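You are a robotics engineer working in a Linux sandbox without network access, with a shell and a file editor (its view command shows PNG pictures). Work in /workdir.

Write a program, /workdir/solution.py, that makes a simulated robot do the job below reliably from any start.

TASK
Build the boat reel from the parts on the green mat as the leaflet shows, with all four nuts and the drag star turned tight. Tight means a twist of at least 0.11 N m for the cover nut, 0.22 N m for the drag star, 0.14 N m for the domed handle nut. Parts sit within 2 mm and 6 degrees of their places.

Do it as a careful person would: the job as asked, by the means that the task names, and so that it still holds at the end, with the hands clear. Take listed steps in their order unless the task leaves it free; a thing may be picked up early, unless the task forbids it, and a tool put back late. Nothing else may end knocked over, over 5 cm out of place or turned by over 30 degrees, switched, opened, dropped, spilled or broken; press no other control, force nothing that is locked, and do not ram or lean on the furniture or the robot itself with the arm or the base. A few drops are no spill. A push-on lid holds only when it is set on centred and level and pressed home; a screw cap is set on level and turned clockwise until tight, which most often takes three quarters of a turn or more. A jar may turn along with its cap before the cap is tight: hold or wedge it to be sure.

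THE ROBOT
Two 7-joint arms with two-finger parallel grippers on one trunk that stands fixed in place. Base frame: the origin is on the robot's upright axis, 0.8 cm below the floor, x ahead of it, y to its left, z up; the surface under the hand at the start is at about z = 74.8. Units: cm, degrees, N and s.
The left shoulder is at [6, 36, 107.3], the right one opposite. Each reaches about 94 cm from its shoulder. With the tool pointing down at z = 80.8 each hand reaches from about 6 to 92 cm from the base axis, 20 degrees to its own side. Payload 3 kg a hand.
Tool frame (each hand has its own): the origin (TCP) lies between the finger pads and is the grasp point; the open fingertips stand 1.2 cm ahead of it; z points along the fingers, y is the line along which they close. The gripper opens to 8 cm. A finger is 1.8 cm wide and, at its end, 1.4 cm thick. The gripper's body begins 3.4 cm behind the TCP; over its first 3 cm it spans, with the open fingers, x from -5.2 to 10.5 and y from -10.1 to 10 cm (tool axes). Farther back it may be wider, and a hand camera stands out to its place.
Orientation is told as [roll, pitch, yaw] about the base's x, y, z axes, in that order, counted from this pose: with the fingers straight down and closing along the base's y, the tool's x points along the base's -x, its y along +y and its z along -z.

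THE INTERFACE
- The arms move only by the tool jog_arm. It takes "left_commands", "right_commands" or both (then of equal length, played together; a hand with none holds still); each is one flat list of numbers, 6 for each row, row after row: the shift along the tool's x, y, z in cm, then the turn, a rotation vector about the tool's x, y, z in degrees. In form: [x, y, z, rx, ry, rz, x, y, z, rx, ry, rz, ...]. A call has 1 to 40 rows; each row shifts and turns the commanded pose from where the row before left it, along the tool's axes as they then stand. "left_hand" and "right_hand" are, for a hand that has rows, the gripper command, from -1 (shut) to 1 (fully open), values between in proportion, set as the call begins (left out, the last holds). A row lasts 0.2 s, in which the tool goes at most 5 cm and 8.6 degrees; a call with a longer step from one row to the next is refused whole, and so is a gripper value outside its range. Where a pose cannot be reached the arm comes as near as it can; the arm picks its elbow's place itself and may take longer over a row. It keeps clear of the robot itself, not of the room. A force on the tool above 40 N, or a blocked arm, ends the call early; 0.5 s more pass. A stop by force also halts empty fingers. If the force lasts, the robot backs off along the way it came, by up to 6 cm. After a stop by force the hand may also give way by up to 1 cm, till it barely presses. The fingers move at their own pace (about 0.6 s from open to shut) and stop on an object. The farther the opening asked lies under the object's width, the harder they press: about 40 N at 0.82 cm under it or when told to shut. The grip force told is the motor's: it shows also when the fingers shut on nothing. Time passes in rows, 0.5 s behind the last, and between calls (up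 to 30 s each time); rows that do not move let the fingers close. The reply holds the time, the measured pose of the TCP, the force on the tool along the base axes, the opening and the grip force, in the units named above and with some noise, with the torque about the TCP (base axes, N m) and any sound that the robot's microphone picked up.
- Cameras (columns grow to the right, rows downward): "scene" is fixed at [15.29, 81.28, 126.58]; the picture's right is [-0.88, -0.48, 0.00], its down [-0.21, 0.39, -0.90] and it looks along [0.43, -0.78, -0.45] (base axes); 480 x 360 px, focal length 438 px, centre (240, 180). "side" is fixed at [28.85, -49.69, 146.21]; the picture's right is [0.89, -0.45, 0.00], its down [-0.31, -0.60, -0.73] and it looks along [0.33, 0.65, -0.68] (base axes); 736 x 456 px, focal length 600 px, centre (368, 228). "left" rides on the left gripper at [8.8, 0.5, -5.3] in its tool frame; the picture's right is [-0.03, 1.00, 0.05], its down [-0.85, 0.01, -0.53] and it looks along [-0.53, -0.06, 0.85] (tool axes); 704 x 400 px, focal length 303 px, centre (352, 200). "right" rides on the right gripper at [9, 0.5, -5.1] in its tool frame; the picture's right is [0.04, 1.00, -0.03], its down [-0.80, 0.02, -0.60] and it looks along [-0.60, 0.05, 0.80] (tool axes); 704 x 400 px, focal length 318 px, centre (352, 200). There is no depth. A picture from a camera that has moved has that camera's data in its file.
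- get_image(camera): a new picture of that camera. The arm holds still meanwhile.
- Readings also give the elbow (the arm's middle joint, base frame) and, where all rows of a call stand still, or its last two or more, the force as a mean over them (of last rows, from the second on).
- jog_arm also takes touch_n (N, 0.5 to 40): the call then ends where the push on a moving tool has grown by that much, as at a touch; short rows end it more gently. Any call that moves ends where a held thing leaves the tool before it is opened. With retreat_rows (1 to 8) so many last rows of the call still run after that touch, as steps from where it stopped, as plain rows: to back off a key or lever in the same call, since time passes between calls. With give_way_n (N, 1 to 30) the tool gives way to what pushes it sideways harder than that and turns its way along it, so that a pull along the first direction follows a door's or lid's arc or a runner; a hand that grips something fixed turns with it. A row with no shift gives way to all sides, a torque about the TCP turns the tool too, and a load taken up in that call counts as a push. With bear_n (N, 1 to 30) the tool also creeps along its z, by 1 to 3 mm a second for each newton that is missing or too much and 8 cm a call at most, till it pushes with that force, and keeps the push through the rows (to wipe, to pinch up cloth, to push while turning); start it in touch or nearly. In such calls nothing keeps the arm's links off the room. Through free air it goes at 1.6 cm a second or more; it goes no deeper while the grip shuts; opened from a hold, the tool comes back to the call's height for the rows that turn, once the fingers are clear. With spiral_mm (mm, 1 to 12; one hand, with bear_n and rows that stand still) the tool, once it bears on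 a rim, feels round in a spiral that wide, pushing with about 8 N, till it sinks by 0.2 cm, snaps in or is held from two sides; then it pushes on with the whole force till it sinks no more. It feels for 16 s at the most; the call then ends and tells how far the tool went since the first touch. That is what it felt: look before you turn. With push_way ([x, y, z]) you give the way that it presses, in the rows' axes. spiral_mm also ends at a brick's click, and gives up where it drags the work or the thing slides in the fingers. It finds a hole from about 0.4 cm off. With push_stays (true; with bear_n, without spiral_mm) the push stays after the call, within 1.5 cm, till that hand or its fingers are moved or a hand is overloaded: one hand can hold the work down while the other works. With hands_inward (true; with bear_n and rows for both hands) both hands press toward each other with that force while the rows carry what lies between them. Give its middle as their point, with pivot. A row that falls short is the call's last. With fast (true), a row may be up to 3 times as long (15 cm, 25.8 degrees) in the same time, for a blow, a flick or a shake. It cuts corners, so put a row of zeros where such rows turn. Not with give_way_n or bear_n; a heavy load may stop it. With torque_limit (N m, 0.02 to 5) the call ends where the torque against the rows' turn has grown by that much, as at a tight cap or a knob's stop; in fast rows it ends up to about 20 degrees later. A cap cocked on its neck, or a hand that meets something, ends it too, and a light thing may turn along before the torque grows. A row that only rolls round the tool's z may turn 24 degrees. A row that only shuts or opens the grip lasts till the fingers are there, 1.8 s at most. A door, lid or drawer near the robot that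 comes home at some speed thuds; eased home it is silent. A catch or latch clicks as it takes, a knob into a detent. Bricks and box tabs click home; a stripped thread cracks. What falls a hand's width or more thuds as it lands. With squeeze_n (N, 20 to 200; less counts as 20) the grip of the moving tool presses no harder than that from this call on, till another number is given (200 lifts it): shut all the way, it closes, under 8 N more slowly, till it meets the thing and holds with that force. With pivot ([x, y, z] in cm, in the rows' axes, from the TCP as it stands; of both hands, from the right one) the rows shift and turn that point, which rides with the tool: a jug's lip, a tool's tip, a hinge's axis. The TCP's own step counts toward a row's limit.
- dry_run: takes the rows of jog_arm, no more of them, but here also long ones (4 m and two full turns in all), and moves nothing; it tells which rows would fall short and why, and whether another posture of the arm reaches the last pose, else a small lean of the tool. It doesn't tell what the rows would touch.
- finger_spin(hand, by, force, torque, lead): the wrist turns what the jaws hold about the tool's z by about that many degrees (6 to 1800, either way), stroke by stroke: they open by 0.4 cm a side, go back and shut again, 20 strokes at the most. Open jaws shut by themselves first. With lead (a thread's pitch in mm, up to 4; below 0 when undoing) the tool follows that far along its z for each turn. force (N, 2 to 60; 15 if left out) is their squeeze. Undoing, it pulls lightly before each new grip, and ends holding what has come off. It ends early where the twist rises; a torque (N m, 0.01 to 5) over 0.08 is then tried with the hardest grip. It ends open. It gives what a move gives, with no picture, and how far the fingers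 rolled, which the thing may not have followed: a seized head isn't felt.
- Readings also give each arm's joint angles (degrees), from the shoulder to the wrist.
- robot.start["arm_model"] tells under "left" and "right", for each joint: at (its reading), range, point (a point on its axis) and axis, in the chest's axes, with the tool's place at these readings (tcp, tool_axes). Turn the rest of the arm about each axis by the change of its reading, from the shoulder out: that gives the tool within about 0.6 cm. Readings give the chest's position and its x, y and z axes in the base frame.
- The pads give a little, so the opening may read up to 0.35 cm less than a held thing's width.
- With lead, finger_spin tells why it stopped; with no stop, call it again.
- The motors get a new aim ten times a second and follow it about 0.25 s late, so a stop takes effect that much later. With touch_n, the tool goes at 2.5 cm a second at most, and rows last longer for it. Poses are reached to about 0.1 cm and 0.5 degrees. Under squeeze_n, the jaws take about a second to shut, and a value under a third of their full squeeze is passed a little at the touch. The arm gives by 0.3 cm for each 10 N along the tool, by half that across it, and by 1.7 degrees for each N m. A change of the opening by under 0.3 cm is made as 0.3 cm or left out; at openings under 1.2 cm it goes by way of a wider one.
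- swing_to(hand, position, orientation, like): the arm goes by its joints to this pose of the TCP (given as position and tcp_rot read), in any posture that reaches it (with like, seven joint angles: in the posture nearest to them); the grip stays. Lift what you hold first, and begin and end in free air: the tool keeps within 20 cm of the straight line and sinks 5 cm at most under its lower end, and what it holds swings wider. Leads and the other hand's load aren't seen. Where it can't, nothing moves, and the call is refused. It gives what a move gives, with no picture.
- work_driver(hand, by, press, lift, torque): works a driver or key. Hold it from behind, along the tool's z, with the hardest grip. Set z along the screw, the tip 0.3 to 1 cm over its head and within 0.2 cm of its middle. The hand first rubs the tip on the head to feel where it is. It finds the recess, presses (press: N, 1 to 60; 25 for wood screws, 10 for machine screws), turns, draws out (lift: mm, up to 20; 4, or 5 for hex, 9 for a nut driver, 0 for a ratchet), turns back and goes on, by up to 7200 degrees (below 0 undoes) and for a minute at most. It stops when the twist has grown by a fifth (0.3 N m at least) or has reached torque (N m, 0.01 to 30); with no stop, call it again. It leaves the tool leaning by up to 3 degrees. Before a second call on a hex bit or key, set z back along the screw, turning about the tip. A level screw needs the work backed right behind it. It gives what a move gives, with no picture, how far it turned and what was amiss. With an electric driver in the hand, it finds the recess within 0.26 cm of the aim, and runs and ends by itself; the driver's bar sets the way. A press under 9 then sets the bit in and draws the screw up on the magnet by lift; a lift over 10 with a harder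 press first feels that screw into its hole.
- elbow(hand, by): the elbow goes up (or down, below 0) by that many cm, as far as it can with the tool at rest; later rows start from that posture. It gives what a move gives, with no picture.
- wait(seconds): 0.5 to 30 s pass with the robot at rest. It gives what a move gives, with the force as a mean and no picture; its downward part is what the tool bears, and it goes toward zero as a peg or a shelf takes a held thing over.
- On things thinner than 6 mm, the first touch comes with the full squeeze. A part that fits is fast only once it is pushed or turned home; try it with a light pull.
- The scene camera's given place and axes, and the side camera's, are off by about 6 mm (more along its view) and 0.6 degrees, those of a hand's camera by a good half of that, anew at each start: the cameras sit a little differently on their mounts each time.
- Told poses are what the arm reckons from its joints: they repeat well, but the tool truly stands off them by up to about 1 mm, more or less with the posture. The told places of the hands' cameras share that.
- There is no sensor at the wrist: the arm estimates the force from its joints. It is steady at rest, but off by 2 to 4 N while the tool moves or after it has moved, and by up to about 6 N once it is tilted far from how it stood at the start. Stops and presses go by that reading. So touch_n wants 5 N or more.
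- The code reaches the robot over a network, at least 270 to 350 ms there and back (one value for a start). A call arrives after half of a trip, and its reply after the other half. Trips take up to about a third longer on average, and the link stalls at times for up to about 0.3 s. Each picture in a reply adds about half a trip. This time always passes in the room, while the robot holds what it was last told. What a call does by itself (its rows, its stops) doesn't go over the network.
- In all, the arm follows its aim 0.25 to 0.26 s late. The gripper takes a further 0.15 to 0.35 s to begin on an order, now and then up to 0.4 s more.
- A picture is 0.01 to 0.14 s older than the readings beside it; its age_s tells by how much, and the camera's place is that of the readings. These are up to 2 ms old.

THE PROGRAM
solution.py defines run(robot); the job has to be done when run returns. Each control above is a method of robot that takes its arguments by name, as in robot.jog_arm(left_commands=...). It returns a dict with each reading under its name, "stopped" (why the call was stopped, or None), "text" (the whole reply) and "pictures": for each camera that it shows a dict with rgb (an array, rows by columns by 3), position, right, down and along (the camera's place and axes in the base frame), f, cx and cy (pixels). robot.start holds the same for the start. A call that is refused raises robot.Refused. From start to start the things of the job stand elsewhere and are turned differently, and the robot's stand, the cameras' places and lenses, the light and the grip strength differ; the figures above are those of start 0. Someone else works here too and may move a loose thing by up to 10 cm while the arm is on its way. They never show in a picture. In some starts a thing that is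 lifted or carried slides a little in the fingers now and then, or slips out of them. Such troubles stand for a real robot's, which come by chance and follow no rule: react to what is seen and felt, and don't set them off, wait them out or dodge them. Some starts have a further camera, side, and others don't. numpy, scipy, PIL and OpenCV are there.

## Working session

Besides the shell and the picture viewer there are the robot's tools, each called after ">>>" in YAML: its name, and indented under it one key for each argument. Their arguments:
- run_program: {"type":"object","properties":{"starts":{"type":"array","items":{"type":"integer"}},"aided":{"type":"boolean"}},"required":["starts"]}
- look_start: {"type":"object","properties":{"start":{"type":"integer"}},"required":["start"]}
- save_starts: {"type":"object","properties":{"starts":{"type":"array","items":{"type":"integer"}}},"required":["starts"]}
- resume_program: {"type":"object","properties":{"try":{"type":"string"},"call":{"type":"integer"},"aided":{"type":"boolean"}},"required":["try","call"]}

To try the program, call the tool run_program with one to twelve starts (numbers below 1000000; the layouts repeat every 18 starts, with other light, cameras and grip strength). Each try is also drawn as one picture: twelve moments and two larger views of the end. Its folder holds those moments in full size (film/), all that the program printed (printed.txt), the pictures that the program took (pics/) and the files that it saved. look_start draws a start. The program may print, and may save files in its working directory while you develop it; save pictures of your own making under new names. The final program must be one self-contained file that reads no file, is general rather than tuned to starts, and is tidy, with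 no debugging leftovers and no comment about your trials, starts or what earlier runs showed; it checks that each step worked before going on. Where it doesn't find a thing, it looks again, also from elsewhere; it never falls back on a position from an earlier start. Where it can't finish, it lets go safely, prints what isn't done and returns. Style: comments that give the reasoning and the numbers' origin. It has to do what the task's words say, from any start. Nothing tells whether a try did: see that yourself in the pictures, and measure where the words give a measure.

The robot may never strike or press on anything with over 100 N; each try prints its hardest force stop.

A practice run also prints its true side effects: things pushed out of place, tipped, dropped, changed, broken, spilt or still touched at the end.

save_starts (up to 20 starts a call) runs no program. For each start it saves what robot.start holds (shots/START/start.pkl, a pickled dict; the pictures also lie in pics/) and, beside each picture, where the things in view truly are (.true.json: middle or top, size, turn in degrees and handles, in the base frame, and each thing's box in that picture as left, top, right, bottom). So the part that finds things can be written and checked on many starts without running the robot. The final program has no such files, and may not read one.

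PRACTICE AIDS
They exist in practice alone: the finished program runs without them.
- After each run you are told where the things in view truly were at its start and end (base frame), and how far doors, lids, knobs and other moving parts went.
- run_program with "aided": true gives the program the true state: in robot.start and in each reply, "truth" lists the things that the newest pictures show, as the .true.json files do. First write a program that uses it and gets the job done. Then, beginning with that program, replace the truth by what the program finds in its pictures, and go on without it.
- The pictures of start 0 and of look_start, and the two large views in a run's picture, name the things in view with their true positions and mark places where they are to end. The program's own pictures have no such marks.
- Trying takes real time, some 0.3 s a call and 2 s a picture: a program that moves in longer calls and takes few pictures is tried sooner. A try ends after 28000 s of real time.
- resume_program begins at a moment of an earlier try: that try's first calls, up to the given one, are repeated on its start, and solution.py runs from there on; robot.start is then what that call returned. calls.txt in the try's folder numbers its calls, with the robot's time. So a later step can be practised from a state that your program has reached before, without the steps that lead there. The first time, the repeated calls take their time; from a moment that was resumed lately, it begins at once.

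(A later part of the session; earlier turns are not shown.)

```bash
cd /workdir && wc -l src/*.py dev/*.py && cat src/00_head.py src/10_solids.py src/20_models.py
```

```text
    94 src/00_head.py
   189 src/10_solids.py
   142 src/20_models.py
   174 src/30_vision.py
   125 src/35_search.py
   178 src/37_finding.py
   148 src/40_arm.py
   150 src/50_bench.py
   101 src/60_parts.py
   157 src/70_plan.py
   193 src/80_skills.py
    93 src/85_screwing.py
    94 src/90_run.py
    47 dev/ba.py
    46 dev/base.py
    29 dev/e1.py
    17 dev/e10.py
    30 dev/e11.py
    40 dev/e2.py
    53 dev/e3.py
    16 dev/e4.py
    16 dev/e5.py
    12 dev/e6.py
     8 dev/e7.py
    28 dev/e8.py
    15 dev/e9.py
    10 dev/full.py
    22 dev/hand.py
    81 dev/hooks.py
    13 dev/leaf.py
    67 dev/lib.py
    22 dev/lines.py
    36 dev/m1.py
    21 dev/m2.py
    20 dev/m3.py
    19 dev/m4.py
    19 dev/m5.py
    20 dev/m6.py
    13 dev/mont.py
    10 dev/sheet.py
    11 dev/show.py
    78 dev/sk.py
    11 dev/t_cal.py
    23 dev/t_col.py
    26 dev/t_det.py
    23 dev/t_frame.py
    32 dev/t_plan.py
    10 dev/t_x.py
     8 dev/tr.py
    12 dev/tri.py
    24 dev/vw.py
  2826 total
"""Builds the boat reel from the parts on the green mat, in the leaflet's order.

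Every part is found by fitting an edge model of it to the hand cameras' pictures. It is
measured again in the fingers, brought over its place, lowered by feel, and looked at once
it is let go. Units: cm, degrees, N.
"""
import copy
import itertools
import math

import cv2
import numpy as np
from scipy import ndimage, optimize
from scipy.spatial.transform import Rotation

UP = np.array([0.0, 0.0, 1.0])


class Failed(Exception):
    """A step did not work."""


class Lost(Failed):
    """A part is no longer where it was."""


# ---------------------------------------------------------------- geometry

def norm(v):
    return np.sqrt(np.einsum('...i,...i', v, v))


def unit(v):
    return np.asarray(v, float) / np.maximum(norm(v), 1e-12)[..., None]


def turn(rotvec):
    return Rotation.from_rotvec(rotvec, degrees=True).as_matrix()


def rotvec_of(R):
    return Rotation.from_matrix(R).as_rotvec(degrees=True)


def about_z(angle):
    return turn([0, 0, angle])


def heading(angle):
    return np.array([math.cos(math.radians(angle)), math.sin(math.radians(angle)), 0.0])


def azimuth(v):
    return math.degrees(math.atan2(v[1], v[0]))


def wrap(angle, period=360.0):
    return (angle + period / 2) % period - period / 2


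def swing(a, b):
    """The shortest rotation that takes direction a to direction b."""
    axis = np.cross(a, b)
    angle = math.degrees(math.atan2(norm(axis), np.dot(a, b)))
    return turn(unit(axis if norm(axis) > 1e-9 else np.cross(a, [0.6, 0.8, 0.0])) * angle)


class Pose:
    """A place p and axes R (as columns)."""

    def __init__(self, p=(0, 0, 0), R=np.eye(3)):
        self.p, self.R = np.array(p, float), np.array(R, float)

    def __call__(self, points):
        return np.asarray(points, float) @ self.R.T + self.p

    def __mul__(self, other):
        return Pose(self(other.p), self.R @ other.R)

    def inverse(self):
        return Pose(-self.R.T @ self.p, self.R.T)

    def moved(self, shift):
        return Pose(self.p + shift, self.R)

    @property
    def yaw(self):
        return azimuth(self.R[:, 0])

    @property
    def tilt(self):
        return math.degrees(math.acos(np.clip(self.R[2, 2], -1, 1)))


# ---------------------------------------------------------------- solids and their edges
# An edge is a table with one row for each sample: point (3), tangent (3), and the side that
# is brighter when one walks along it, seen from above: 1 left, -1 right, 0 not known.

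SAMPLE = 0.16  # spacing of the samples: some 3 px from 15 cm away
FAR = 2.5  # larger gaps than this are not worked out


def line_edge(a, b, bright=0):
    a, b = np.array(a, float), np.array(b, float)
    n = int(np.clip(norm(b - a) / SAMPLE, 1, 16))
    t = (np.arange(n)[:, None] + 0.5) / n
    return np.c_[a + t * (b - a), np.tile(unit(b - a), (n, 1)), np.full(n, bright)]


def circle_edge(x, y, z, r, bright=0):
    n = int(np.clip(2 * math.pi * r / SAMPLE, 20, 90))
    a = np.arange(n) * 2 * math.pi / n
    c, s = np.cos(a), np.sin(a)
    return np.c_[x + r * c, y + r * s, np.full(n, z), -s, c, np.zeros(n), np.full(n, bright)]


def span(origin, step, low, high):
    """The range of t in which origin + t * step lies between low and high."""
    step = np.where(abs(step) < 1e-9, 1e-9, step)
    a, b = (low - origin) / step, (high - origin) / step
    return np.minimum(a, b), np.maximum(a, b)


def spaced(a, b, step):
    return np.linspace(a, b, math.ceil(np.max(abs(np.subtract(b, a))) / step) + 1)


def tapered_box(sections, step):
    """Points on the skin of a body whose cross sections (z, x0, x1, y0, y1) are rectangles."""
    slices = np.vstack([spaced(a, b, step) for a, b in zip(sections, sections[1:])])
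    points = []
    for i, (z, x0, x1, y0, y1) in enumerate(slices):
        points += [(x, y, z) for x in spaced(x0, x1, step) for y in spaced(y0, y1, step)
                   if i in (0, len(slices) - 1) or x in (x0, x1) or y in (y0, y1)]
    return np.unique(np.round(points, 3), axis=0)


class Rod:
    """An upright cylinder with bores (x, y, radius). `show` names the edges that a picture
    has: t(op rim), b(ottom rim), s(ides), h(oles); capitals where the top is the brighter side."""

    def __init__(self, r, z0, z1, show='', at=(0, 0), bores=()):
        self.r, self.z0, self.z1, self.show = r, z0, z1, show
        self.at, self.bores = np.array(at, float)[:2], bores

    def edges(self, eye):
        out = []
        if 't' in self.show.lower():
            out.append(circle_edge(*self.at, self.z1, self.r, int('T' in self.show)))
        if 'b' in self.show:
            out.append(circle_edge(*self.at, self.z0, self.r))
        if 'h' in self.show.lower():
            out += [circle_edge(x, y, self.z1, r, -int('H' in self.show)) for x, y, r in self.bores]
        way = eye[:2] - self.at
        if 's' in self.show and norm(way) > 1.2 * self.r:
            half = math.degrees(math.acos(self.r / norm(way)))
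            for side in (-half, half):
                x, y = self.at + self.r * heading(azimuth(way) + side)[:2]
                out.append(line_edge((x, y, self.z0), (x, y, self.z1)))
        return out

    def hides(self, points, eye):
        ray = eye - points
        t0, t1 = np.clip(span(points[:, 2], ray[:, 2], self.z0 + 0.004, self.z1 - 0.004), 0, 1)
        start, flat = points[:, :2], ray[:, :2]
        t = np.clip(((self.at - start) * flat).sum(1) / np.maximum((flat * flat).sum(1), 1e-9), t0, t1)
        hit = (t1 > t0) & (norm(start + t[:, None] * flat - self.at) < self.r - 0.004)
        for x, y, r in self.bores:
            hit &= np.maximum(norm(start + t0[:, None] * flat - (x, y)),
                              norm(start + t1[:, None] * flat - (x, y))) > r + 0.004
        return hit

    def distance(self, points):
        side = norm(points[..., :2] - self.at) - self.r
        end = abs(points[..., 2] - (self.z0 + self.z1) / 2) - (self.z1 - self.z0) / 2
        return np.hypot(np.maximum(side, 0), np.maximum(end, 0)) + np.minimum(np.maximum(side, end), 0)

    def surface(self, step):
        return np.vstack([circle_edge(*self.at, z, self.r)[::2, :3] for z in spaced(self.z0, self.z1, step)])


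class Block:
    """A box between two corners; `show` 't' if its top rim is seen."""

    def __init__(self, low, high, show=''):
        self.low, self.high, self.show = np.array(low, float), np.array(high, float), show

    def edges(self, eye):
        (x0, y0, _), (x1, y1, z) = self.low, self.high
        return outline([(x0, y0), (x1, y0), (x1, y1), (x0, y1)], z).edges(eye) if self.show else []

    def hides(self, points, eye):
        t0, t1 = span(points, eye - points, self.low + 0.004, self.high - 0.004)
        return np.maximum(t0.max(1), 0) < np.minimum(t1.min(1), 1)

    def distance(self, points):
        d = abs(points - (self.low + self.high) / 2) - (self.high - self.low) / 2
        return norm(np.maximum(d, 0)) + np.minimum(d.max(-1), 0)

    def surface(self, step):
        (x0, y0, z0), (x1, y1, z1) = self.low, self.high
        return tapered_box([(z0, x0, x1, y0, y1), (z1, x0, x1, y0, y1)], step)


class Lines:
    """Edges that are seen but have no bulk."""

    def __init__(self, rows):
        self.rows = rows

    def edges(self, eye):
        return self.rows

    def hides(self, points, eye):
        return np.zeros(len(points), bool)

    def distance(self, points):
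        return np.full(points.shape[:-1], np.inf)

    def surface(self, step):
        return np.vstack(self.rows)[::3, :3]


def outline(corners, z, bright=0):
    """A closed level polygon."""
    corners = [(x, y, z) for x, y, *_ in corners]
    return Lines([line_edge(a, b, bright) for a, b in zip(corners, corners[1:] + corners[:1])])


class Shape(list):
    """A list of solids, with points on its skin and the upright cylinder that bounds it."""

    def __init__(self, solids):
        super().__init__(solids)
        self.skin = np.vstack([solid.surface(0.5) for solid in solids])
        self.bound = Rod(norm(self.skin[:, :2]).max() + 0.01, self.skin[:, 2].min(), self.skin[:, 2].max())


class Body:
    """A shape at a pose, in a size."""

    def __init__(self, shape, pose, scale=1.0):
        self.shape, self.pose, self.scale = shape, pose, scale

    def at(self, pose):
        return Body(self.shape, pose, self.scale)

    def point(self, local):
        return self.pose(np.asarray(local, float) * self.scale)

    def local(self, points):
        return (np.asarray(points) - self.pose.p) @ self.pose.R / self.scale

    def hides(self, points, eye):
        points, eye = self.local(points), self.local(eye)
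        hidden = self.shape.bound.hides(points, eye)
        return np.any([solid.hides(points, eye) for solid in self.shape], axis=0) if hidden.any() else hidden

    @property
    def skin(self):
        return self.point(self.shape.skin)

    @property
    def middle(self):
        return self.point([0, 0, self.shape.bound.z1 / 2])

    def gap(self, points):
        """The least distance to the points, below 0 inside; FAR at the most."""
        top = self.pose.p[2] + self.shape.bound.z1 + self.shape.bound.r * norm(self.pose.R[2, :2])
        points = self.local(points[points[:, 2] < top + FAR])
        points = points[self.shape.bound.distance(points) < FAR]
        return min(FAR, *(solid.distance(points).min() * self.scale for solid in self.shape)) if len(points) else FAR

    def edges(self, view, others=()):
        """The edge samples, in the body's own axes, that the view can see."""
        eye = view.pose.p
        rows = np.vstack([edge for solid in self.shape for edge in solid.edges(self.local(eye))])
        rows = rows[view.shows(self.point(rows[:, :3]))]
        for body in (self, *others):
            rows = rows[~body.hides(self.point(rows[:, :3]), eye)]
        return rows


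# ---------------------------------------------------------------- the reel's parts
# Sizes were measured from close pictures and are those of a reel whose posts stand 4.28 cm from
# its axis; the whole kit comes a few percent larger or smaller, which the fit of the frame
# tells. Each shape has its origin under its middle, z up, x toward the reel's foot.

POSTS = [heading(a)[:2] * 4.28 for a in (0, 115, -115)]
SHAFT = (-2.62, 0.0)  # the drive shaft stands opposite the foot

FRAME = Shape([
    Rod(1.49, 2.3, 2.72, 'TH', bores=[(0, 0, 1.15)]),  # the bearing's cup
    Rod(5.17, 2.25, 2.38, 'TH', bores=[(0, 0, 4.84)]), Rod(5.1, 0.5, 2.3),  # the side plate with its bright rim
    *(Rod(0.447, 2.35, 7.6, 'Ts', post) for post in POSTS), *(Rod(0.235, 7.6, 11.5, 's', post) for post in POSTS),
    Block((4.55, -1.2, 2), (5.6, 1.2, 7.15)), Block((5.3, -3.3, 3), (6.2, 3.3, 5.65)),  # the foot
    Block((-5.94, -6.13, 0), (7.92, 6.13, 0.51), 't'), Block((6.09, -3.74, 0), (7.21, 3.74, 6.1), 't')])  # the stand


class Hold:
    """A way to grip a part: its width there, the fingertips' height over its foot, the grip's
    middle, and the tool's yaws against the part if not all will do."""

    def __init__(self, width, tips, at=(0, 0), closing=None):
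        self.width, self.tips, self.at, self.closing = width, tips, at, closing


class Kind:
    """A sort of part.

    rims: (height, radii) of the circles that it is first recognised by; `mark` is their middle.
    paint: (radius, height) of a ring on its top, whose colour tells it from others.
    holds: the first is for fitting it; the others only do for moving it about the mat.
    period: degrees after which it looks the same; None if it is round.
    """

    def __init__(self, name, solids, rims, paint, colour, *holds, mark=(0, 0), period=None):
        self.name, self.shape, self.colour, self.period = name, Shape(solids), colour, period
        self.mark, self.radii = np.array([*mark, rims[0]]), rims[1]
        self.paint = circle_edge(*mark, paint[1] + 0.01, paint[0])[:, :3]
        self.holds, self.radius, self.height = holds, self.shape.bound.r, self.shape.bound.z1

    @property
    def spin(self):
        """How far a fit may turn it about its axis."""
        return 5.0 if self.period else 0.0

    def turns(self, step=3):
        """The turns about its axis in which it looks different."""
        return [about_z(yaw) for yaw in np.arange(0, self.period or 1, step)]


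def ring(r, height, bore, show='TsH'):
    return Rod(r, 0, height, show, bores=[(0, 0, bore)])


def star_shape():
    corners = [heading(72 * k) * r + heading(72 * k + 90) * w
               for k in range(5) for r, w in ((0.65, -0.47), (2.66, -0.235), (2.66, 0.235))]
    arms = [Rod(w, 0.3, 1.0, '', heading(72 * k) * r) for k in range(5) for r, w in ((1.3, 0.38), (1.9, 0.3), (2.4, 0.24))]
    return [Rod(1.05, 0, 0.5), ring(0.78, 1.0, 0.515, 'H'), outline(corners, 1.0), *arms]


def handle_shape():
    slot = [(0.42 * math.cos(a), np.clip(0.42 * math.sin(a), -0.29, 0.29)) for a in np.arange(16) * math.pi / 8]
    shape = [Block((-1.04, -0.8, 0), (1.04, 0.8, 0.6), 't'), outline(slot, 0.6, -1), Block((-5, -0.5, 0), (5, 0.5, 0.3))]
    for end in (-1, 1):
        shape += [outline([(end * 1.0, -0.69), (end * 5.06, -0.52), (end * 5.06, 0.52), (end * 1.0, 0.69)], 0.3),
                  Rod(0.6, 0.3, 1.6, '', (end * 4.59, 0)), Rod(0.8, 1.6, 2.6, '', (end * 4.59, 0)),
                  Rod(0.98, 2.6, 2.68, 't', (end * 4.59, 0)), Rod(0.7, 2.68, 3.0, '', (end * 4.59, 0))]
    return shape


BEARING = Kind('bearing', [ring(1.09, 1.0, 0.5), Rod(1.0, 0.99, 1.0, 'H', bores=[(0, 0, 0.9)]),
                           Rod(0.66, 0.99, 1.0, 'T', bores=[(0, 0, 0.6)])],
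               (1.0, [1.1, 0.5]), (0.78, 1.0), 'red', Hold(2.2, 0.52))
SPOOL = Kind('spool', [Rod(0.47, 0, 1.0), Rod(3.57, 1.02, 1.08, 't'), Rod(3.18, 1.1, 4.7, 's'), Rod(3.57, 4.7, 4.76, 't'),
                       Rod(0.71, 4.8, 4.98, 't'), Rod(0.475, 4.98, 7.02, 's'), Rod(0.4, 7.02, 7.1, 't')],
             (4.76, [3.55]), (2.5, 4.8), 'gold', Hold(0.94, 5.3))
BRIDGE = Kind('bridge', [Rod(5.13, 0, 0.4, 'tH', bores=[(0, 0, 0.5)] + [(*p, 0.27) for p in POSTS]),
                         Rod(0.47, 0.4, 5.8, 'st', SHAFT), Rod(0.3, 5.8, 6.4, '', SHAFT),
                         Rod(0.24, 6.4, 7.35, 's', SHAFT)],
              (0.4, [5.13, 0.5]), (3.5, 0.4), 'steel', Hold(0.94, 4.0, SHAFT), period=360)
RATCHET = Kind('ratchet wheel', [ring(1.28, 0.4, 0.5, 'h'),
                                 outline([heading(30 * k + a) * r for k in range(12) for r, a in ((1.53, 0), (1.3, 2.8))], 0.4)],
               (0.4, [1.42]), (0.9, 0.4), 'dark', Hold(2.75, -0.4), period=30)
PINION = Kind('pinion', [ring(0.77, 1.5, 0.49, 'tH')], (1.5, [0.77, 0.49]), (0.62, 1.5), 'steel', Hold(1.56, 0.7))
GEAR = Kind('drive gear', [ring(1.84, 1.0, 0.5, 'tH')], (1.0, [1.82, 0.5]), (1.2, 1.0), 'gold', Hold(3.54, 0.3))
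DISC = Kind('drag disc', [ring(1.59, 0.2, 0.52, 'th')], (0.2, [1.6]), (1.1, 0.2), 'dark', Hold(3.2, -0.4))
PLATE = Kind('pressure plate', [Rod(1.48, 0, 0.18, 't'), Rod(0.71, 0.18, 0.86, 'tH', bores=[(0, 0, 0.5)])],
             (0.18, [1.48]), (1.15, 0.18), 'steel', Hold(1.42, 0.3))
COVER = Kind('gear cover', [Rod(5.12, 0, 2.6, 'tsh', bores=[(*SHAFT, 0.78)] + [(*p, 0.26) for p in POSTS]),
                            Rod(1.08, 2.6, 3.77, 'Ts')],
             (2.6, [5.12]), (3.6, 2.6), 'blue', Hold(2.16, 2.85), period=360)
NUT = Kind('cover nut', [Rod(0.6, 0, 0.3), Rod(0.85, 0.3, 1.2, 'tH', bores=[(0, 0, 0.26)])],
           (1.2, [0.85, 0.26]), (0.56, 1.2), 'steel', Hold(1.66, 0.25))
SLEEVE = Kind('spacer sleeve', [ring(0.745, 1.67, 0.51, 'tsbH')], (1.67, [0.745, 0.51]), (0.63, 1.67), 'steel', Hold(1.48, 0.5))
STAR = Kind('drag star', star_shape(), (1.0, [0.515]), (0.7, 1.0), 'gold',
            Hold(4.2, 0.25, (0.55, 0), (90, 270)),  # one pad on an arm's end, one between two arms
            period=72)
HANDLE = Kind('handle', handle_shape(), (2.68, [0.98]), (0.5, 3.0), 'dark',
              Hold(1.6, 0.12, closing=(0, 180)), Hold(1.9, 1.7, (4.59, 0)), mark=(4.59, 0), period=180)
CAP = Kind('handle nut', [Rod(1.0, 0, 1.25, 'ts'), Rod(0.6, 1.25, 1.46)], (1.25, [1.0]), (0.6, 1.35), 'gold', Hold(1.94, 0.25))


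# ---------------------------------------------------------------- the hand
# Cross sections (z, x0, x1, y0, y1) in the tool frame; a finger's y counts from its pad.

TIP = 1.2  # the fingertips stand this far ahead of the TCP
FINGER_TIP = [(TIP, -0.9, 0.9, 0, 1.3), (-0.6, -0.9, 0.9, 0, 1.35)]
FINGER_NECK = [(-0.6, -1.05, 1.05, 0.7, 1.6), (-2.3, -1.05, 1.05, 1.6, 2.7), (-3.6, -1.05, 1.05, 1.2, 2.7)]
FINGER = np.vstack([tapered_box(FINGER_TIP, 0.35), tapered_box(FINGER_NECK, 0.45)])
HOUSING = np.vstack([
    tapered_box([(-3.4, -1.5, 1.5, -9.9, 9.9), (-4.3, -1.85, 1.85, -10.2, 10.2)], 0.45),
    tapered_box([(-4.3, -1.85, 1.85, -10.2, 10.2), (-12.6, -2.0, 2.0, -10.4, 10.4)], 0.9),
    tapered_box([(-4.3, -1.9, 1.9, -3.0, 3.0), (-9.4, -3.1, 3.1, -3.0, 3.0)], 0.7),  # it thickens toward the wrist
    tapered_box([(-4.5, -5.2, -2.0, -1.6, 1.6), (-8.2, -5.2, -2.0, -1.6, 1.6)], 0.5),  # box at the back
    tapered_box([(-4.4, 7.7, 11.4, -1.6, 1.6), (-8.0, 7.7, 11.4, -1.6, 1.6)], 0.5),  # camera
    tapered_box([(-6.5, 7.0, 9.0, -0.5, 0.5), (-9.4, 2.5, 5.0, -0.5, 0.5)], 0.5),  # its stalk
    tapered_box([(-10.5, -4.6, 4.6, -8.5, 8.5), (-16, -4.6, 4.6, -8.5, 8.5), (-17, -6, 6, -6, 6), (-27, -6, 6, -6, 6)], 2.5)])


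def finger_points(opening):
    return np.vstack([(FINGER + (0, opening / 2, 0)) * (1, side, 1) for side in (-1, 1)])


def finger_pieces(opening):
    """Corners of convex pieces that cover the two fingers."""
    return [np.array([(x, side * (opening / 2 + y), z) for z, *across in piece
                      for x in across[:2] for y in across[2:]])
            for side in (-1, 1) for piece in (FINGER_TIP, FINGER_NECK)]


def pad_seams(opening):
    """The lines where the black pads meet the light fingers, and the fingers' ends, as the hand's
    own camera sees them."""
    rows = []
    for side in (-1, 1):
        front, back = side * (opening / 2 + 0.94), side * (opening / 2 + 0.8)
        rows += [line_edge((0.87, front, 0.65), (0.87, front, -0.55), side),
                 line_edge((0.75, back, -0.62), (-0.75, back, -0.62), side),
                 line_edge((0.87, side * (opening / 2 + 0.1), 0.93), (0.87, side * (opening / 2 + 1.25), 0.93))]
    return Shape([Lines(rows)])
```

```bash
cd /workdir && cat src/80_skills.py
```

```text
# ---------------------------------------------------------------- taking and placing

TOUCH = 6  # N; the force reading is off by up to 4 N while the arm moves
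# Where to try a part that does not go in at once, along the tool's x and y. The camera sees
# least well along x, which is its line of sight; the bores have 0.03 cm of play.
TRIES = [(0, 0), (0.06, 0), (-0.06, 0), (0.12, 0), (-0.12, 0), (0.03, 0.06), (-0.03, -0.06), (0.18, 0), (-0.18, 0)]


def sighted(kind, body, views, others):
    """The loose part, fitted to the pictures taken on the way down to it. It has to show in the latest."""
    if len(views) == 1:
        shifts = grid(1.0, 0.07)
    else:  # the earlier pictures leave open mainly how far along their line of sight it is
        shifts = np.outer(np.arange(-1, 1.01, 0.05) / (len(views) - 1) ** 2, unit(body.middle - views[0].pose.p))
    spins = np.arange(-15, 15, 3) if kind.period and len(views) == 1 else [0]
    body = scan([body.at(body.pose * Pose(R=about_z(spin))) for spin in spins], views, shifts, others)[1]
    body = refine(body, views, others, rise=0.2 * (len(views) > 1), lean=5 * (body.pose.tilt > 1), spin=kind.spin)
    score = likeness(kind, body, views[-1:], others)
    debug('sighted', kind, score, body)  #DBG
    if score < (0.35 if len(views) == 1 else 0.15):  # from close by, teeth and knurls blur a rim
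        raise Lost('it is not where it was seen before')
    return body


def take(bench, move):
    """Comes down on the part in stages, looking before each, grips it and lifts it off."""
    part, arm, grip, body = move.part, move.arm, move.grip, move.body
    debug('move', part, move)  #DBG
    bench.use(arm)
    bench.move, part.last_seen = move, body.pose.p
    kind, others, views = part.kind, bench.bodies([part]), []
    bench.travel(arm, grip.tool_at(body, bench.level).moved(9 * UP))
    arm.grip(grip.opening)
    for height, step in ((2.5, 1.0), (0, 0.3)):
        views.append(arm.look())
        body = sighted(kind, body, views, others)
        goal = grip.tool_at(body, bench.level).moved(height * body.pose.R[:, 2])
        arm.steer(goal, step, touch_n=TOUCH, rest=2)
        if norm(arm.pose.p - goal.p) > 0.35:
            part.blocked.append(goal)
            raise Failed('the hand met something on the way down to it')
    views.append(arm.look())
    body = sighted(kind, body, views, others)
    arm.grip(0)
    if abs(arm.opening - grip.width + 0.05) > 0.35:
        raise Lost('the fingers did not close on it')
    # The pads have centred the part between them and set it square to them.
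    view = arm.look()
    in_hand, middle = view.tool.inverse() * body.pose, grip.pose.p - 0.5 * UP
    square = swing(in_hand.R[:, 2], unit(in_hand.R[:, 2] * (1, 0, 1))) @ in_hand.R
    body = body.at(view.tool * Pose(in_hand(middle) * (1, 0, 1) - square @ middle, square))
    body = scan([body], [view], np.outer(np.arange(-0.5, 0.51, 0.05), unit(view.tool.R[:, 0] * (1, 1, 0))), others)[1]
    body = refine(body, [view], others, spin=kind.spin)
    arm.load, part.body = body.at(view.tool.inverse() * body.pose), None
    debug('gripped', kind, arm, view, body, grip)  #DBG
    arm.shift(2.5 * body.pose.R[:, 2], 0.7)
    arm.check_load()


def look_at_load(move):
    """Takes a picture, and corrects the held part's pose if it has slid. Between flat pads it can
    only slide along them, which its weight or a push does upright, or tip about the closing line."""
    arm, kind = move.arm, move.part.kind
    arm.check_load()
    view = arm.look()
    held, pads = arm.load.at(view.tool * arm.load.pose), Pose((0, 0, 0.5))
    tipped = [held.at(view.tool * Pose(pads.p, turn([0, angle, 0])) * pads.inverse() * arm.load.pose)
              for angle in range(-20, 21, 2)]
    slid = scan(tipped, [view], np.outer(np.arange(-1.2, 0.5, 0.03), UP))[1]
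    slid = refine(slid, [view], lean=3, spin=kind.spin)
    debug('held', kind, arm, view, held, slid)  #DBG
    if match(slid, [view]) > match(held, [view]) + 0.15:
        arm.load = slid.at(view.tool.inverse() * slid.pose)
    return view


def let_go(move):
    move.arm.grip(move.grip.width + LEAVE)
    move.arm.load = None
    move.arm.shift(2.5 * UP, 0.7, rest=1)


def put_down(bench, move):
    """Sets the held part down on a free place of the mat."""
    part, arm = move.part, move.arm
    options = [(*endings(bench, part, move.grip, spot)[bench.arms.index(arm)], spot) for spot in free_spots(bench, part)]
    cost, yaw, _, spot = min(options, key=lambda option: option[0], default=(np.inf, 0, 0, None))
    if cost == np.inf:
        raise Failed('there is no free place for it')
    pose = Pose(spot, bench.frame.pose.R @ about_z(yaw))
    bench.travel(arm, (pose * arm.load.pose.inverse()).moved(9 * UP))
    look_at_load(move)
    for height, step in ((1.0, 1.0), (-0.5, 0.15)):
        arm.steer((pose * arm.load.pose.inverse()).moved(height * UP), step, touch_n=TOUCH)
    arm.check_load()
    part.body, part.blocked = arm.load.at(pose), []
    let_go(move)


def line_up(bench, move):
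    """Brings the held part over its place. Returns the frame as measured from there, in the same
    pictures as the part, so that the errors of the arm and the camera cancel."""
    part, arm = move.part, move.arm
    bench.travel(arm, move.tool_for(bench.frame, max(part.entry + 5, 13.5)))
    views = [look_at_load(move)]
    arm.steer(move.tool_for(bench.frame, part.entry + 1.3), 1.0, touch_n=8, rest=2)
    views.append(look_at_load(move))
    if move.height(bench.frame) > part.entry + 1.7:
        raise Failed('something is in the way above its place')
    hiding = [arm.load.at(view.tool * arm.load.pose) for view in views]
    frame = refine(bench.frame, views, hiding, rise=0.1, spin=1, riders=[p.body for p in bench.parts if p.done])
    debug('frame', frame, bench.frame)  #DBG
    return frame


def feel_down(move, frame, offset, z):
    """Lowers the held part, that far off its measured place, to height z or till it touches."""
    arm = move.arm
    aside = offset[0] * unit(arm.pose.R[:, 0] * (1, 1, 0)) + offset[1] * arm.pose.R[:, 1]
    # The joints' friction holds the hand off its aim by the way it last went, so that way is down.
    above = min(move.height(frame) + 0.3, move.part.entry + 0.5)
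    arm.follow([arm.corrected(move.tool_for(frame, above + rise).moved(aside)) for rise in (0.4, 0.4, 0.2, 0)], rest=1)
    arm.steer(move.tool_for(frame, z).moved(aside), 0.13, touch_n=TOUCH, rest=1)
    arm.check_load()
    debug('felt', move.part, arm, frame, offset, z)  #DBG


def insert(move, frame):
    """Feels the held part down to where it is let go; False if it will not go."""
    part, arm = move.part, move.arm
    release = part.release((arm.load.pose.inverse().p[2] - move.grip.under) / frame.scale)
    # Heights are known to about 0.15 cm; what could stop a part short is at least 0.4 cm higher.
    for offset in TRIES[:1] if part.kind is BEARING else TRIES[:5]:
        feel_down(move, frame, offset, release - 0.4 * (release < part.seat[2] + 0.1))
        if move.height(frame) < release + 0.3 and part.kind is not BEARING:
            return True
    arm.spiral(*((20, 0.2) if part.kind is BEARING else (10, 0.4)))  # the bearing sits tight in its cup
    arm.check_load()
    debug('felt', part, arm, frame, 'spiral', release)  #DBG
    return move.height(frame) < release + 0.3


def press_home(bench, move, frame):
    """Presses the part straight down with the shut fingertips, harder than a tight seat takes (25 N)."""
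    part, arm = move.part, move.arm
    top = frame.point(part.seat + part.kind.height * UP) + TIP * UP
    tool = min((Pose(top, tool_axes(yaw)) for yaw in ANY_YAW),
               key=lambda tool: pose_costs(bench, tool, (0, 0), [part])[bench.arms.index(arm)])
    bench.travel(arm, tool.moved(10 * UP))
    arm.grip(0)
    arm.steer(tool.moved(0.7 * UP), 1.0, touch_n=8, rest=2)
    if arm.pose.p[2] < top[2] + 0.9:
        arm.steer(tool.moved(-1.6 * UP), 0.1, touch_n=30)
    debug('pressed', (arm.pose.p - top))  #DBG
    arm.shift(2.5 * UP, 0.7)
    arm.grip(move.grip.width + LEAVE)


def shown_in_place(bench, move, frame):
    """Looks at the part from where the hand stands and from higher up. Returns its likeness,
    and how far it stands above its seat and how it leans."""
    part, arm, kind = move.part, move.arm, move.part.kind
    views = [arm.look()]
    arm.shift(7 * UP, rest=2)
    views.append(arm.look())
    body, others = part.body.at(frame.pose * bench.frame.pose.inverse() * part.body.pose), bench.bodies([part])
    spins = np.arange(-15, 15, 3) if kind in (RATCHET, STAR) else [0]
    rises = np.outer(np.arange(-0.3, part.entry - part.seat[2], 0.05), UP)
    body = scan([body.at(body.pose * Pose(R=about_z(spin))) for spin in spins], views, rises, others)[1]
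    fitted = refine(body, views, others, lean=3, spin=kind.spin)
    found = likeness(kind, fitted, views, others), frame.local(body.pose.p)[2] - part.seat[2], fitted.pose.tilt
    debug('placed', part, views, fitted, found)  #DBG
    return found


def place(bench, move):
    """Sets the held part in its place."""
    part = move.part
    frame = line_up(bench, move)
    if not insert(move, frame):
        frame = line_up(bench, move)
        if not insert(move, frame):
            raise Failed('it does not go into its place')
    part.body = part.seated(bench.frame, move.yaw)
    let_go(move)
    if part.kind is BEARING:
        press_home(bench, move, frame)
    score, rise, lean = shown_in_place(bench, move, frame)
    if part.kind is SPOOL and lean > 1.5:  # the bearing under it is cocked
        press_home(bench, move, frame)
        score, rise, lean = shown_in_place(bench, move, frame)
```

```bash
cd /workdir && cat src/85_screwing.py src/90_run.py dev/hooks.py dev/full.py dev/b.sh
```

```text
# ---------------------------------------------------------------- screwing

class Screwing:
    """Turns a part down its thread in strokes of the wrist. Angles count clockwise from where a stroke begins."""

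    def __init__(self, move, frame):
        self.move, self.part, self.arm = move, move.part, move.arm
        self.grasp = self.arm.load.pose.inverse()
        # A millimetre below the touch, the arm bears on the thread's start with about 3 N.
        self.foot = Pose((self.arm.pose * self.arm.load.pose).p - 0.1 * UP, frame.pose.R @ about_z(move.yaw))
        self.length = (self.part.thread.start - self.part.seat[2]) / self.part.thread.pitch * 360
        self.angle = self.turned = 0.0

    def arc(self, end, lead=0.0):
        """Tool poses from the present angle to another, sinking by lead for each turn."""
        # A row may turn 24 degrees if it only rolls the tool, else 8.6.
        rolls = norm(self.grasp.p[:2]) + norm(self.grasp.R[:2, 2]) < 1e-6
        poses = [self.foot * Pose((self.angle - angle) / 360 * lead * UP, about_z(-angle)) * self.grasp
                 for angle in spaced(self.angle, end, 22 if rolls else 8)]
        return [self.arm.aim, *self.arm.between(self.arm.aim, poses[0]), *poses[1:]]  # the fingers move in the first row

    def stroke(self, end, **options):
        """Grips the part and turns it till the stroke ends or is stopped; returns how far the hand turned."""
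        lead, before = self.part.thread.pitch * (self.turned < self.length), self.arm.pose.R
        self.arm.follow(self.arc(end, lead), opening=0, **options)
        by = wrap(-azimuth((self.arm.pose.R @ before.T)[:, 0]) - 140) + 140
        self.angle, self.turned = self.angle + by, self.turned + by
        self.foot.p[2] -= lead * by / 360
        debug('  stroke', round(by), round(self.turned), options, 'w %.2f' % self.arm.opening)  #DBG
        if abs(self.arm.opening - self.move.grip.width) > 0.5:
            self.arm.load = None
            raise Lost('it is no longer between the fingers')
        return by

    def takes(self):
        """Turns the part one stroke and tries it with a light pull; if it comes away, turns back with it."""
        self.stroke(self.move.stroke)
        low = self.arm.pose.p[2]
        if not self.arm.shift(0.6 * UP, 0.1, touch_n=TOUCH) and self.arm.pose.p[2] < low + 0.2:
            return True
        self.foot.p[2] += 0.6
        self.arm.follow(self.arc(0))
        return False

    def go_back(self):
        """Lets go and turns back as far as the part's shape allows."""
        grip, kind = self.move.grip, self.part.kind
        # While it held the part, the hand was drawn onto the thread's axis along its closing line.
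        across = self.arm.pose.R[:, 1]
        self.foot.p += 0.7 * across * (((self.arm.pose * self.grasp.inverse()).p - self.foot.p) @ across)
        self.arm.load, self.grasp = None, grip.pose
        back = (self.angle + 5) % kind.period - 5 if kind.period else 0.0
        self.arm.follow(self.arc(back), opening=2 * (kind.radius + norm(grip.hold.at)) + 0.7)
        self.angle = back

    def tighten(self):
        """Runs the part down, and on till the wrist is stopped at once, three times running, by
        half as much again as the twist asked for. A single stop may be the reading's noise."""
        end, limit, stalls = self.move.stroke, 1.5 * self.part.thread.torque, 0
        # On a round nut the pads slip at about 0.25 N m, which the thread bears; on the star they would not.
        slips = not self.part.kind.period
        while self.turned < self.length + 1500:
            self.go_back()
            if slips and self.turned + end < 0.9 * self.length:
                self.stroke(end)
                continue
            stalls = stalls + 1 if self.stroke(end, torque_limit=limit) < 15 else 0
            if stalls == 2 and slips:
                self.go_back()
                self.stroke(min(end, 45))
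            if stalls == 3:
                return
        raise Failed('it turns on without getting tight')


def screw_on(bench, move):
    """Starts the held part on its thread and turns it tight."""
    part, frame = move.part, line_up(bench, move)
    for offset in TRIES:
        feel_down(move, frame, offset, part.seat[2])
        screwing = Screwing(move, frame)
        if screwing.takes():
            break
    else:
        raise Failed('its thread does not take')
    part.body = part.seated(bench.frame, move.yaw)
    screwing.tighten()
    debug('tight', bench, move, screwing)  #DBG
    part.body = part.seated(bench.frame, move.yaw - screwing.angle)
    let_go(move)
    shown_in_place(bench, move, frame)


# ---------------------------------------------------------------- the job

AWKWARD = 16  # a plain move costs up to about 12


def set_aside(bench, part, worth=lambda move, spot: True):
    """Moves the part to a free place on the mat, if that can be done and is worth it."""
    for spot in free_spots(bench, part):
        move = plan(bench, part, spot)
        if move and worth(move, spot):
            take(bench, move)
            put_down(bench, move)
            return


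def make_room(bench, part):
    """Takes off what lies on the part, and moves the part itself if it stands where it will be hard to take."""
    if part.body is None:
        search_for(bench, part)
    upper = in_the_way(bench, part)
    if upper:
        set_aside(bench, upper)
    cost = cost_ahead(bench, part, part.body)

    def easier(move, spot):
        moved = part.body.at(Pose(spot, bench.frame.pose.R @ about_z(move.yaw)))
        return max(move.cost, cost_ahead(bench, part, moved)) + 4 < cost

    if cost > AWKWARD:
        set_aside(bench, part, easier)


def mount(bench, part):
    debug('checkpoint', bench, bench.parts.index(part))  #DBG
    make_room(bench, part)
    move = plan(bench, part)
    if move is None:
        part.body, part.last_seen = None, part.body.pose.p
        raise Failed('no hand can get at it')
    take(bench, move)
    (screw_on if part.thread else place)(bench, move)
    part.done = True


def recover(bench, lost):
    """After a step that failed: puts down what is held, and lifts the hand clear."""
    move, bench.move = bench.move, None
    if move is None:
        return
    part, arm = move.part, move.arm
    if arm.load:
        bench.move = move
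        put_down(bench, move)
        return
    if part.body is None:  # it fell from the hand
        part.last_seen = arm.pose.p
    if lost:
        part.body = None
    arm.grip(max(arm.opening, move.grip.opening))
    arm.shift(4 * UP, 1.0)


def persist(bench, step, *arguments):
    """Tries a step several times, tidying up after each failure."""
    for attempt in range(6):
        bench.move = None
        try:
            return step(bench, *arguments)
        except (Failed, bench.robot.Refused) as error:
            debug('FAILED', error)  #DBG
            try:
                recover(bench, isinstance(error, Lost))
            except Lost:
                recover(bench, True)
            if attempt == 5:
                raise


def run(robot):
    bench = Bench(robot)
    debug('bench', bench)  #DBG
    try:
        bench.locate_frame()
        take_stock(bench)
        for part in bench.parts:  # while the frame is bare, the hand gets nearest to it
            if part.body:
                persist(bench, make_room, part)
        for part in bench.parts:
            persist(bench, mount, part)
        print('The reel is built.')
    except (Failed, robot.Refused) as error:
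        print(f'Stopped: {error}. Not done:', ', '.join(part.kind.name for part in bench.parts if not part.done))
    if bench.active:
        bench.park(bench.active)

# ======== development hooks ========
import pickle,time,os,sys,traceback,io,zlib,glob
np.set_printoptions(suppress=True,precision=2,linewidth=200)
LOG=[]; TRUTH={}; NCALL=[0]; VERBOSE=[False]; TAG=['']; CK={}; T0=time.time(); BB=[]
STD=('stops so far','time_s','left_','right_','chest','left joints','right joints','taken')
def extra(r): return [l for l in r['text'].split('\n') if not l.startswith(STD)]
class Spy:
    def __init__(s,robot): s._r=robot; s._a=None; s.start=robot.start; s.Refused=robot.Refused; s.note(robot.start)
    def note(s,r):
        if r.get('truth'):
            TRUTH['now']=r['truth']
    def __getattr__(s,n):
        def f(**k):
            NCALL[0]+=1
            r=getattr(s._r,n)(**k); s.note(r); s.last=r
            a=k.get('hand') or (getattr(s,'_a',None) if n=='wait' else 'left' if 'left_commands' in k else 'right' if 'right_commands' in k else None)
            s._a=a or s._a
            if a and n not in ('dry_run','elbow'):
                o={x:y for x,y in k.items() if 'commands' not in x and x!='hand'}
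                say(f'  [{NCALL[0]}]',n if n!='jog_arm' else '',a[0],{x:(round(y,2) if isinstance(y,float) else y) for x,y in o.items()} or '',r[a+'_position'],r[a+'_tcp_rot'],'F',r[a+'_force'],'T',r[a+'_ft_torque'],'w',r[a+'_gripper_width'],r[a+'_grip_force'],' | '.join(extra(r)).replace("the force on the tool changed by as much as was asked; the commanded pose now lies on the row's line, as far along as the tool got",'TOUCH'))
            return r
        return f
def say(*a):
    with open('dbg.txt','a') as f: print(*a,file=f)
    if VERBOSE[0]: print(*a)
def look(self):
    p=dict(self.picture()); v=View(p,self.camera,self.opening); v.id=len(LOG)
    by=[f.name for f in traceback.extract_stack()[-4:-1]]
    p.update(arm=self.name,p=v.tool.p,R=v.tool.R,w=self.opening,tag='survey' if 'survey' in by else by[-1]+' '+TAG[0],call=NCALL[0],truth=TRUTH.get('now'),by=by)
    p['rgb']=cv2.imencode('.png',p['rgb'])[1]; LOG.append(p)
    return v
Arm.look=look
TNAME={'bearing':'bearing','spool':'spool','bridge':'gear bridge','ratchet wheel':'ratchet','pinion':'pinion gear','drive gear':'brass drive gear','drag disc':'carbon','pressure plate':'pressure','gear cover':'gear cover','cover nut':'cover nut','spacer sleeve':'sleeve','drag star':'drag star','handle':'twin grip','handle nut':'domed'}
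def true(k,p):
    T=[t for t in TRUTH.get('now',[]) if TNAME[k.name] in t['name']]
    return min(T,key=lambda t:norm(t['centre']-p)) if T else None
def vs(k,b):
    t=true(k,b.pose.p)
    return '' if not t else 'err %s t%d'%(b.pose.p-(*t['centre'][:2],t['foot_top_z'][0]),t['tilt'])
def named():
    N={}
    for n,v in list(globals().items()):
        if isinstance(v,(type,Kind,Shape)) and getattr(v,'__module__',None)==Kind.__module__: N[n]=v
        if isinstance(v,Kind): N[n+'.shape']=v.shape; N.update({f'{n}.{i}':h for i,h in enumerate(v.holds)})
    return N
def dumps(x):
    ids={id(v):n for n,v in named().items()}
    class P(pickle.Pickler):
        def persistent_id(s,o): return 'robot' if isinstance(o,Spy) else 'none' if isinstance(o,View) else ids.get(id(o))
    f=io.BytesIO(); P(f).dump(x); return zlib.compress(f.getvalue(),1)
def loads(d,robot):
    N=dict(named(),robot=robot,none=None)
    class U(pickle.Unpickler):
        def persistent_load(s,n): return N[n]
    return U(io.BytesIO(zlib.decompress(d))).load()
def resume(robot,n,name):
    call,d=pickle.load(open(glob.glob(f'/workdir/runs/{n[0]:03d}_start{n[1]}/')[0]+'ck.pkl','rb'))[name]; NCALL[0]=call; x=loads(d,robot); BB[:]=x[:1]; return x
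def debug(w,*a):
    if w in('found','sighted'):
        k,sc,b=a; say(' ',w,len(LOG)-1,k.name,'%.2f'%sc,b.pose.p,'t%.0f'%b.pose.tilt,vs(k,b)); LOG[-1].setdefault('fit',[]).append((w,k.name,b.pose.p,b.pose.R,b.scale))
    elif w=='gripped':
        k,arm,v,b,g=a; say('  gripped',v.id,k.name,'%.2f'%match(b,[v]),'w %.2f'%(arm.opening-g.width),'load',arm.load.pose.p-g.pose.inverse().p,vs(k,b)); LOG[-1].setdefault('fit',[]).append((w,k.name,b.pose.p,b.pose.R,b.scale))
    elif w=='held':
        k,arm,v,h,b=a; m0,m1=match(h,[v]),match(b,[v])
        say('  SLID' if m1>m0+.15 else '  held',v.id,k.name,'%.2f %.2f'%(m0,m1),(b.pose.p-h.pose.p)@v.tool.R,(rotvec_of(b.pose.R@h.pose.R.T)@v.tool.R).round(1),'old',vs(k,h),'new',vs(k,b)); LOG[-1].setdefault('fit',[]).append((w,k.name,b.pose.p,b.pose.R,b.scale))
    elif w=='frame':
        f,g=a; say('  frame',f.pose.p-g.pose.p,'%.2f'%(f.pose.yaw-g.pose.yaw))
    elif w=='felt':
        p,arm,f,o,r=a; say('  felt',p.kind.name,o,f.local((arm.pose*arm.load.pose).p)-(*p.seat[:2],0),'to %.2f'%r,'w %.2f'%arm.opening)
    elif w=='placed':
        p,V,b,f=a; k=p.kind; say('  placed',V[0].id,k.name,'%.2f rise %.2f lean %.1f'%f,vs(k,p.body))
        for v in V: LOG[v.id].setdefault('fit',[]).append((w,k.name,b.pose.p,b.pose.R,b.scale))
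    elif w=='checkpoint':
        B,name,*more=a; BB[:]=[B]; CK[name]=(NCALL[0],dumps((B,*more))); say('CHECKPOINT',name,NCALL[0],'%ds'%(time.time()-T0))
    elif w=='move':
        p,m=a; TAG[0]=p.kind.name; say('MOVE',p.kind.name,m and (m.arm.name,'cost %.1f tilt %d rake %.1f yaw %d stroke %d'%(m.cost,m.grip.tilt,m.grip.rake,m.yaw,m.stroke)))
    else: say(w,*a)
def dump():
    pickle.dump(LOG,open('log.pkl','wb')); pickle.dump(CK,open('ck.pkl','wb'))
    for B in BB: pickle.dump(dict(arms={a.name:dict(error=np.r_[a.camera.correction.p,rotvec_of(a.camera.correction.R)],frame=a.frame and (a.frame.pose.p,a.frame.pose.R,a.frame.scale),more=dict(white=a.camera.white)) for a in B.arms},truth=B.robot.start.get('truth')),open('state.pkl','wb'))
_run=run; _debug=debug
def debug(w,*a):
    if w=='bench': BB[:]=a
    elif w=='tight': pass
    else:
        if w=='FAILED': print('FAILED',TAG[0],*a)
        _debug(w,*a)
def run(robot):
    try: _run(Spy(robot))
    finally: dump()
#!/bin/bash
cd /workdir; cat src/*.py dev/hooks.py "${@/#/dev/}" > solution.py; python3 -m py_compile solution.py; date
```

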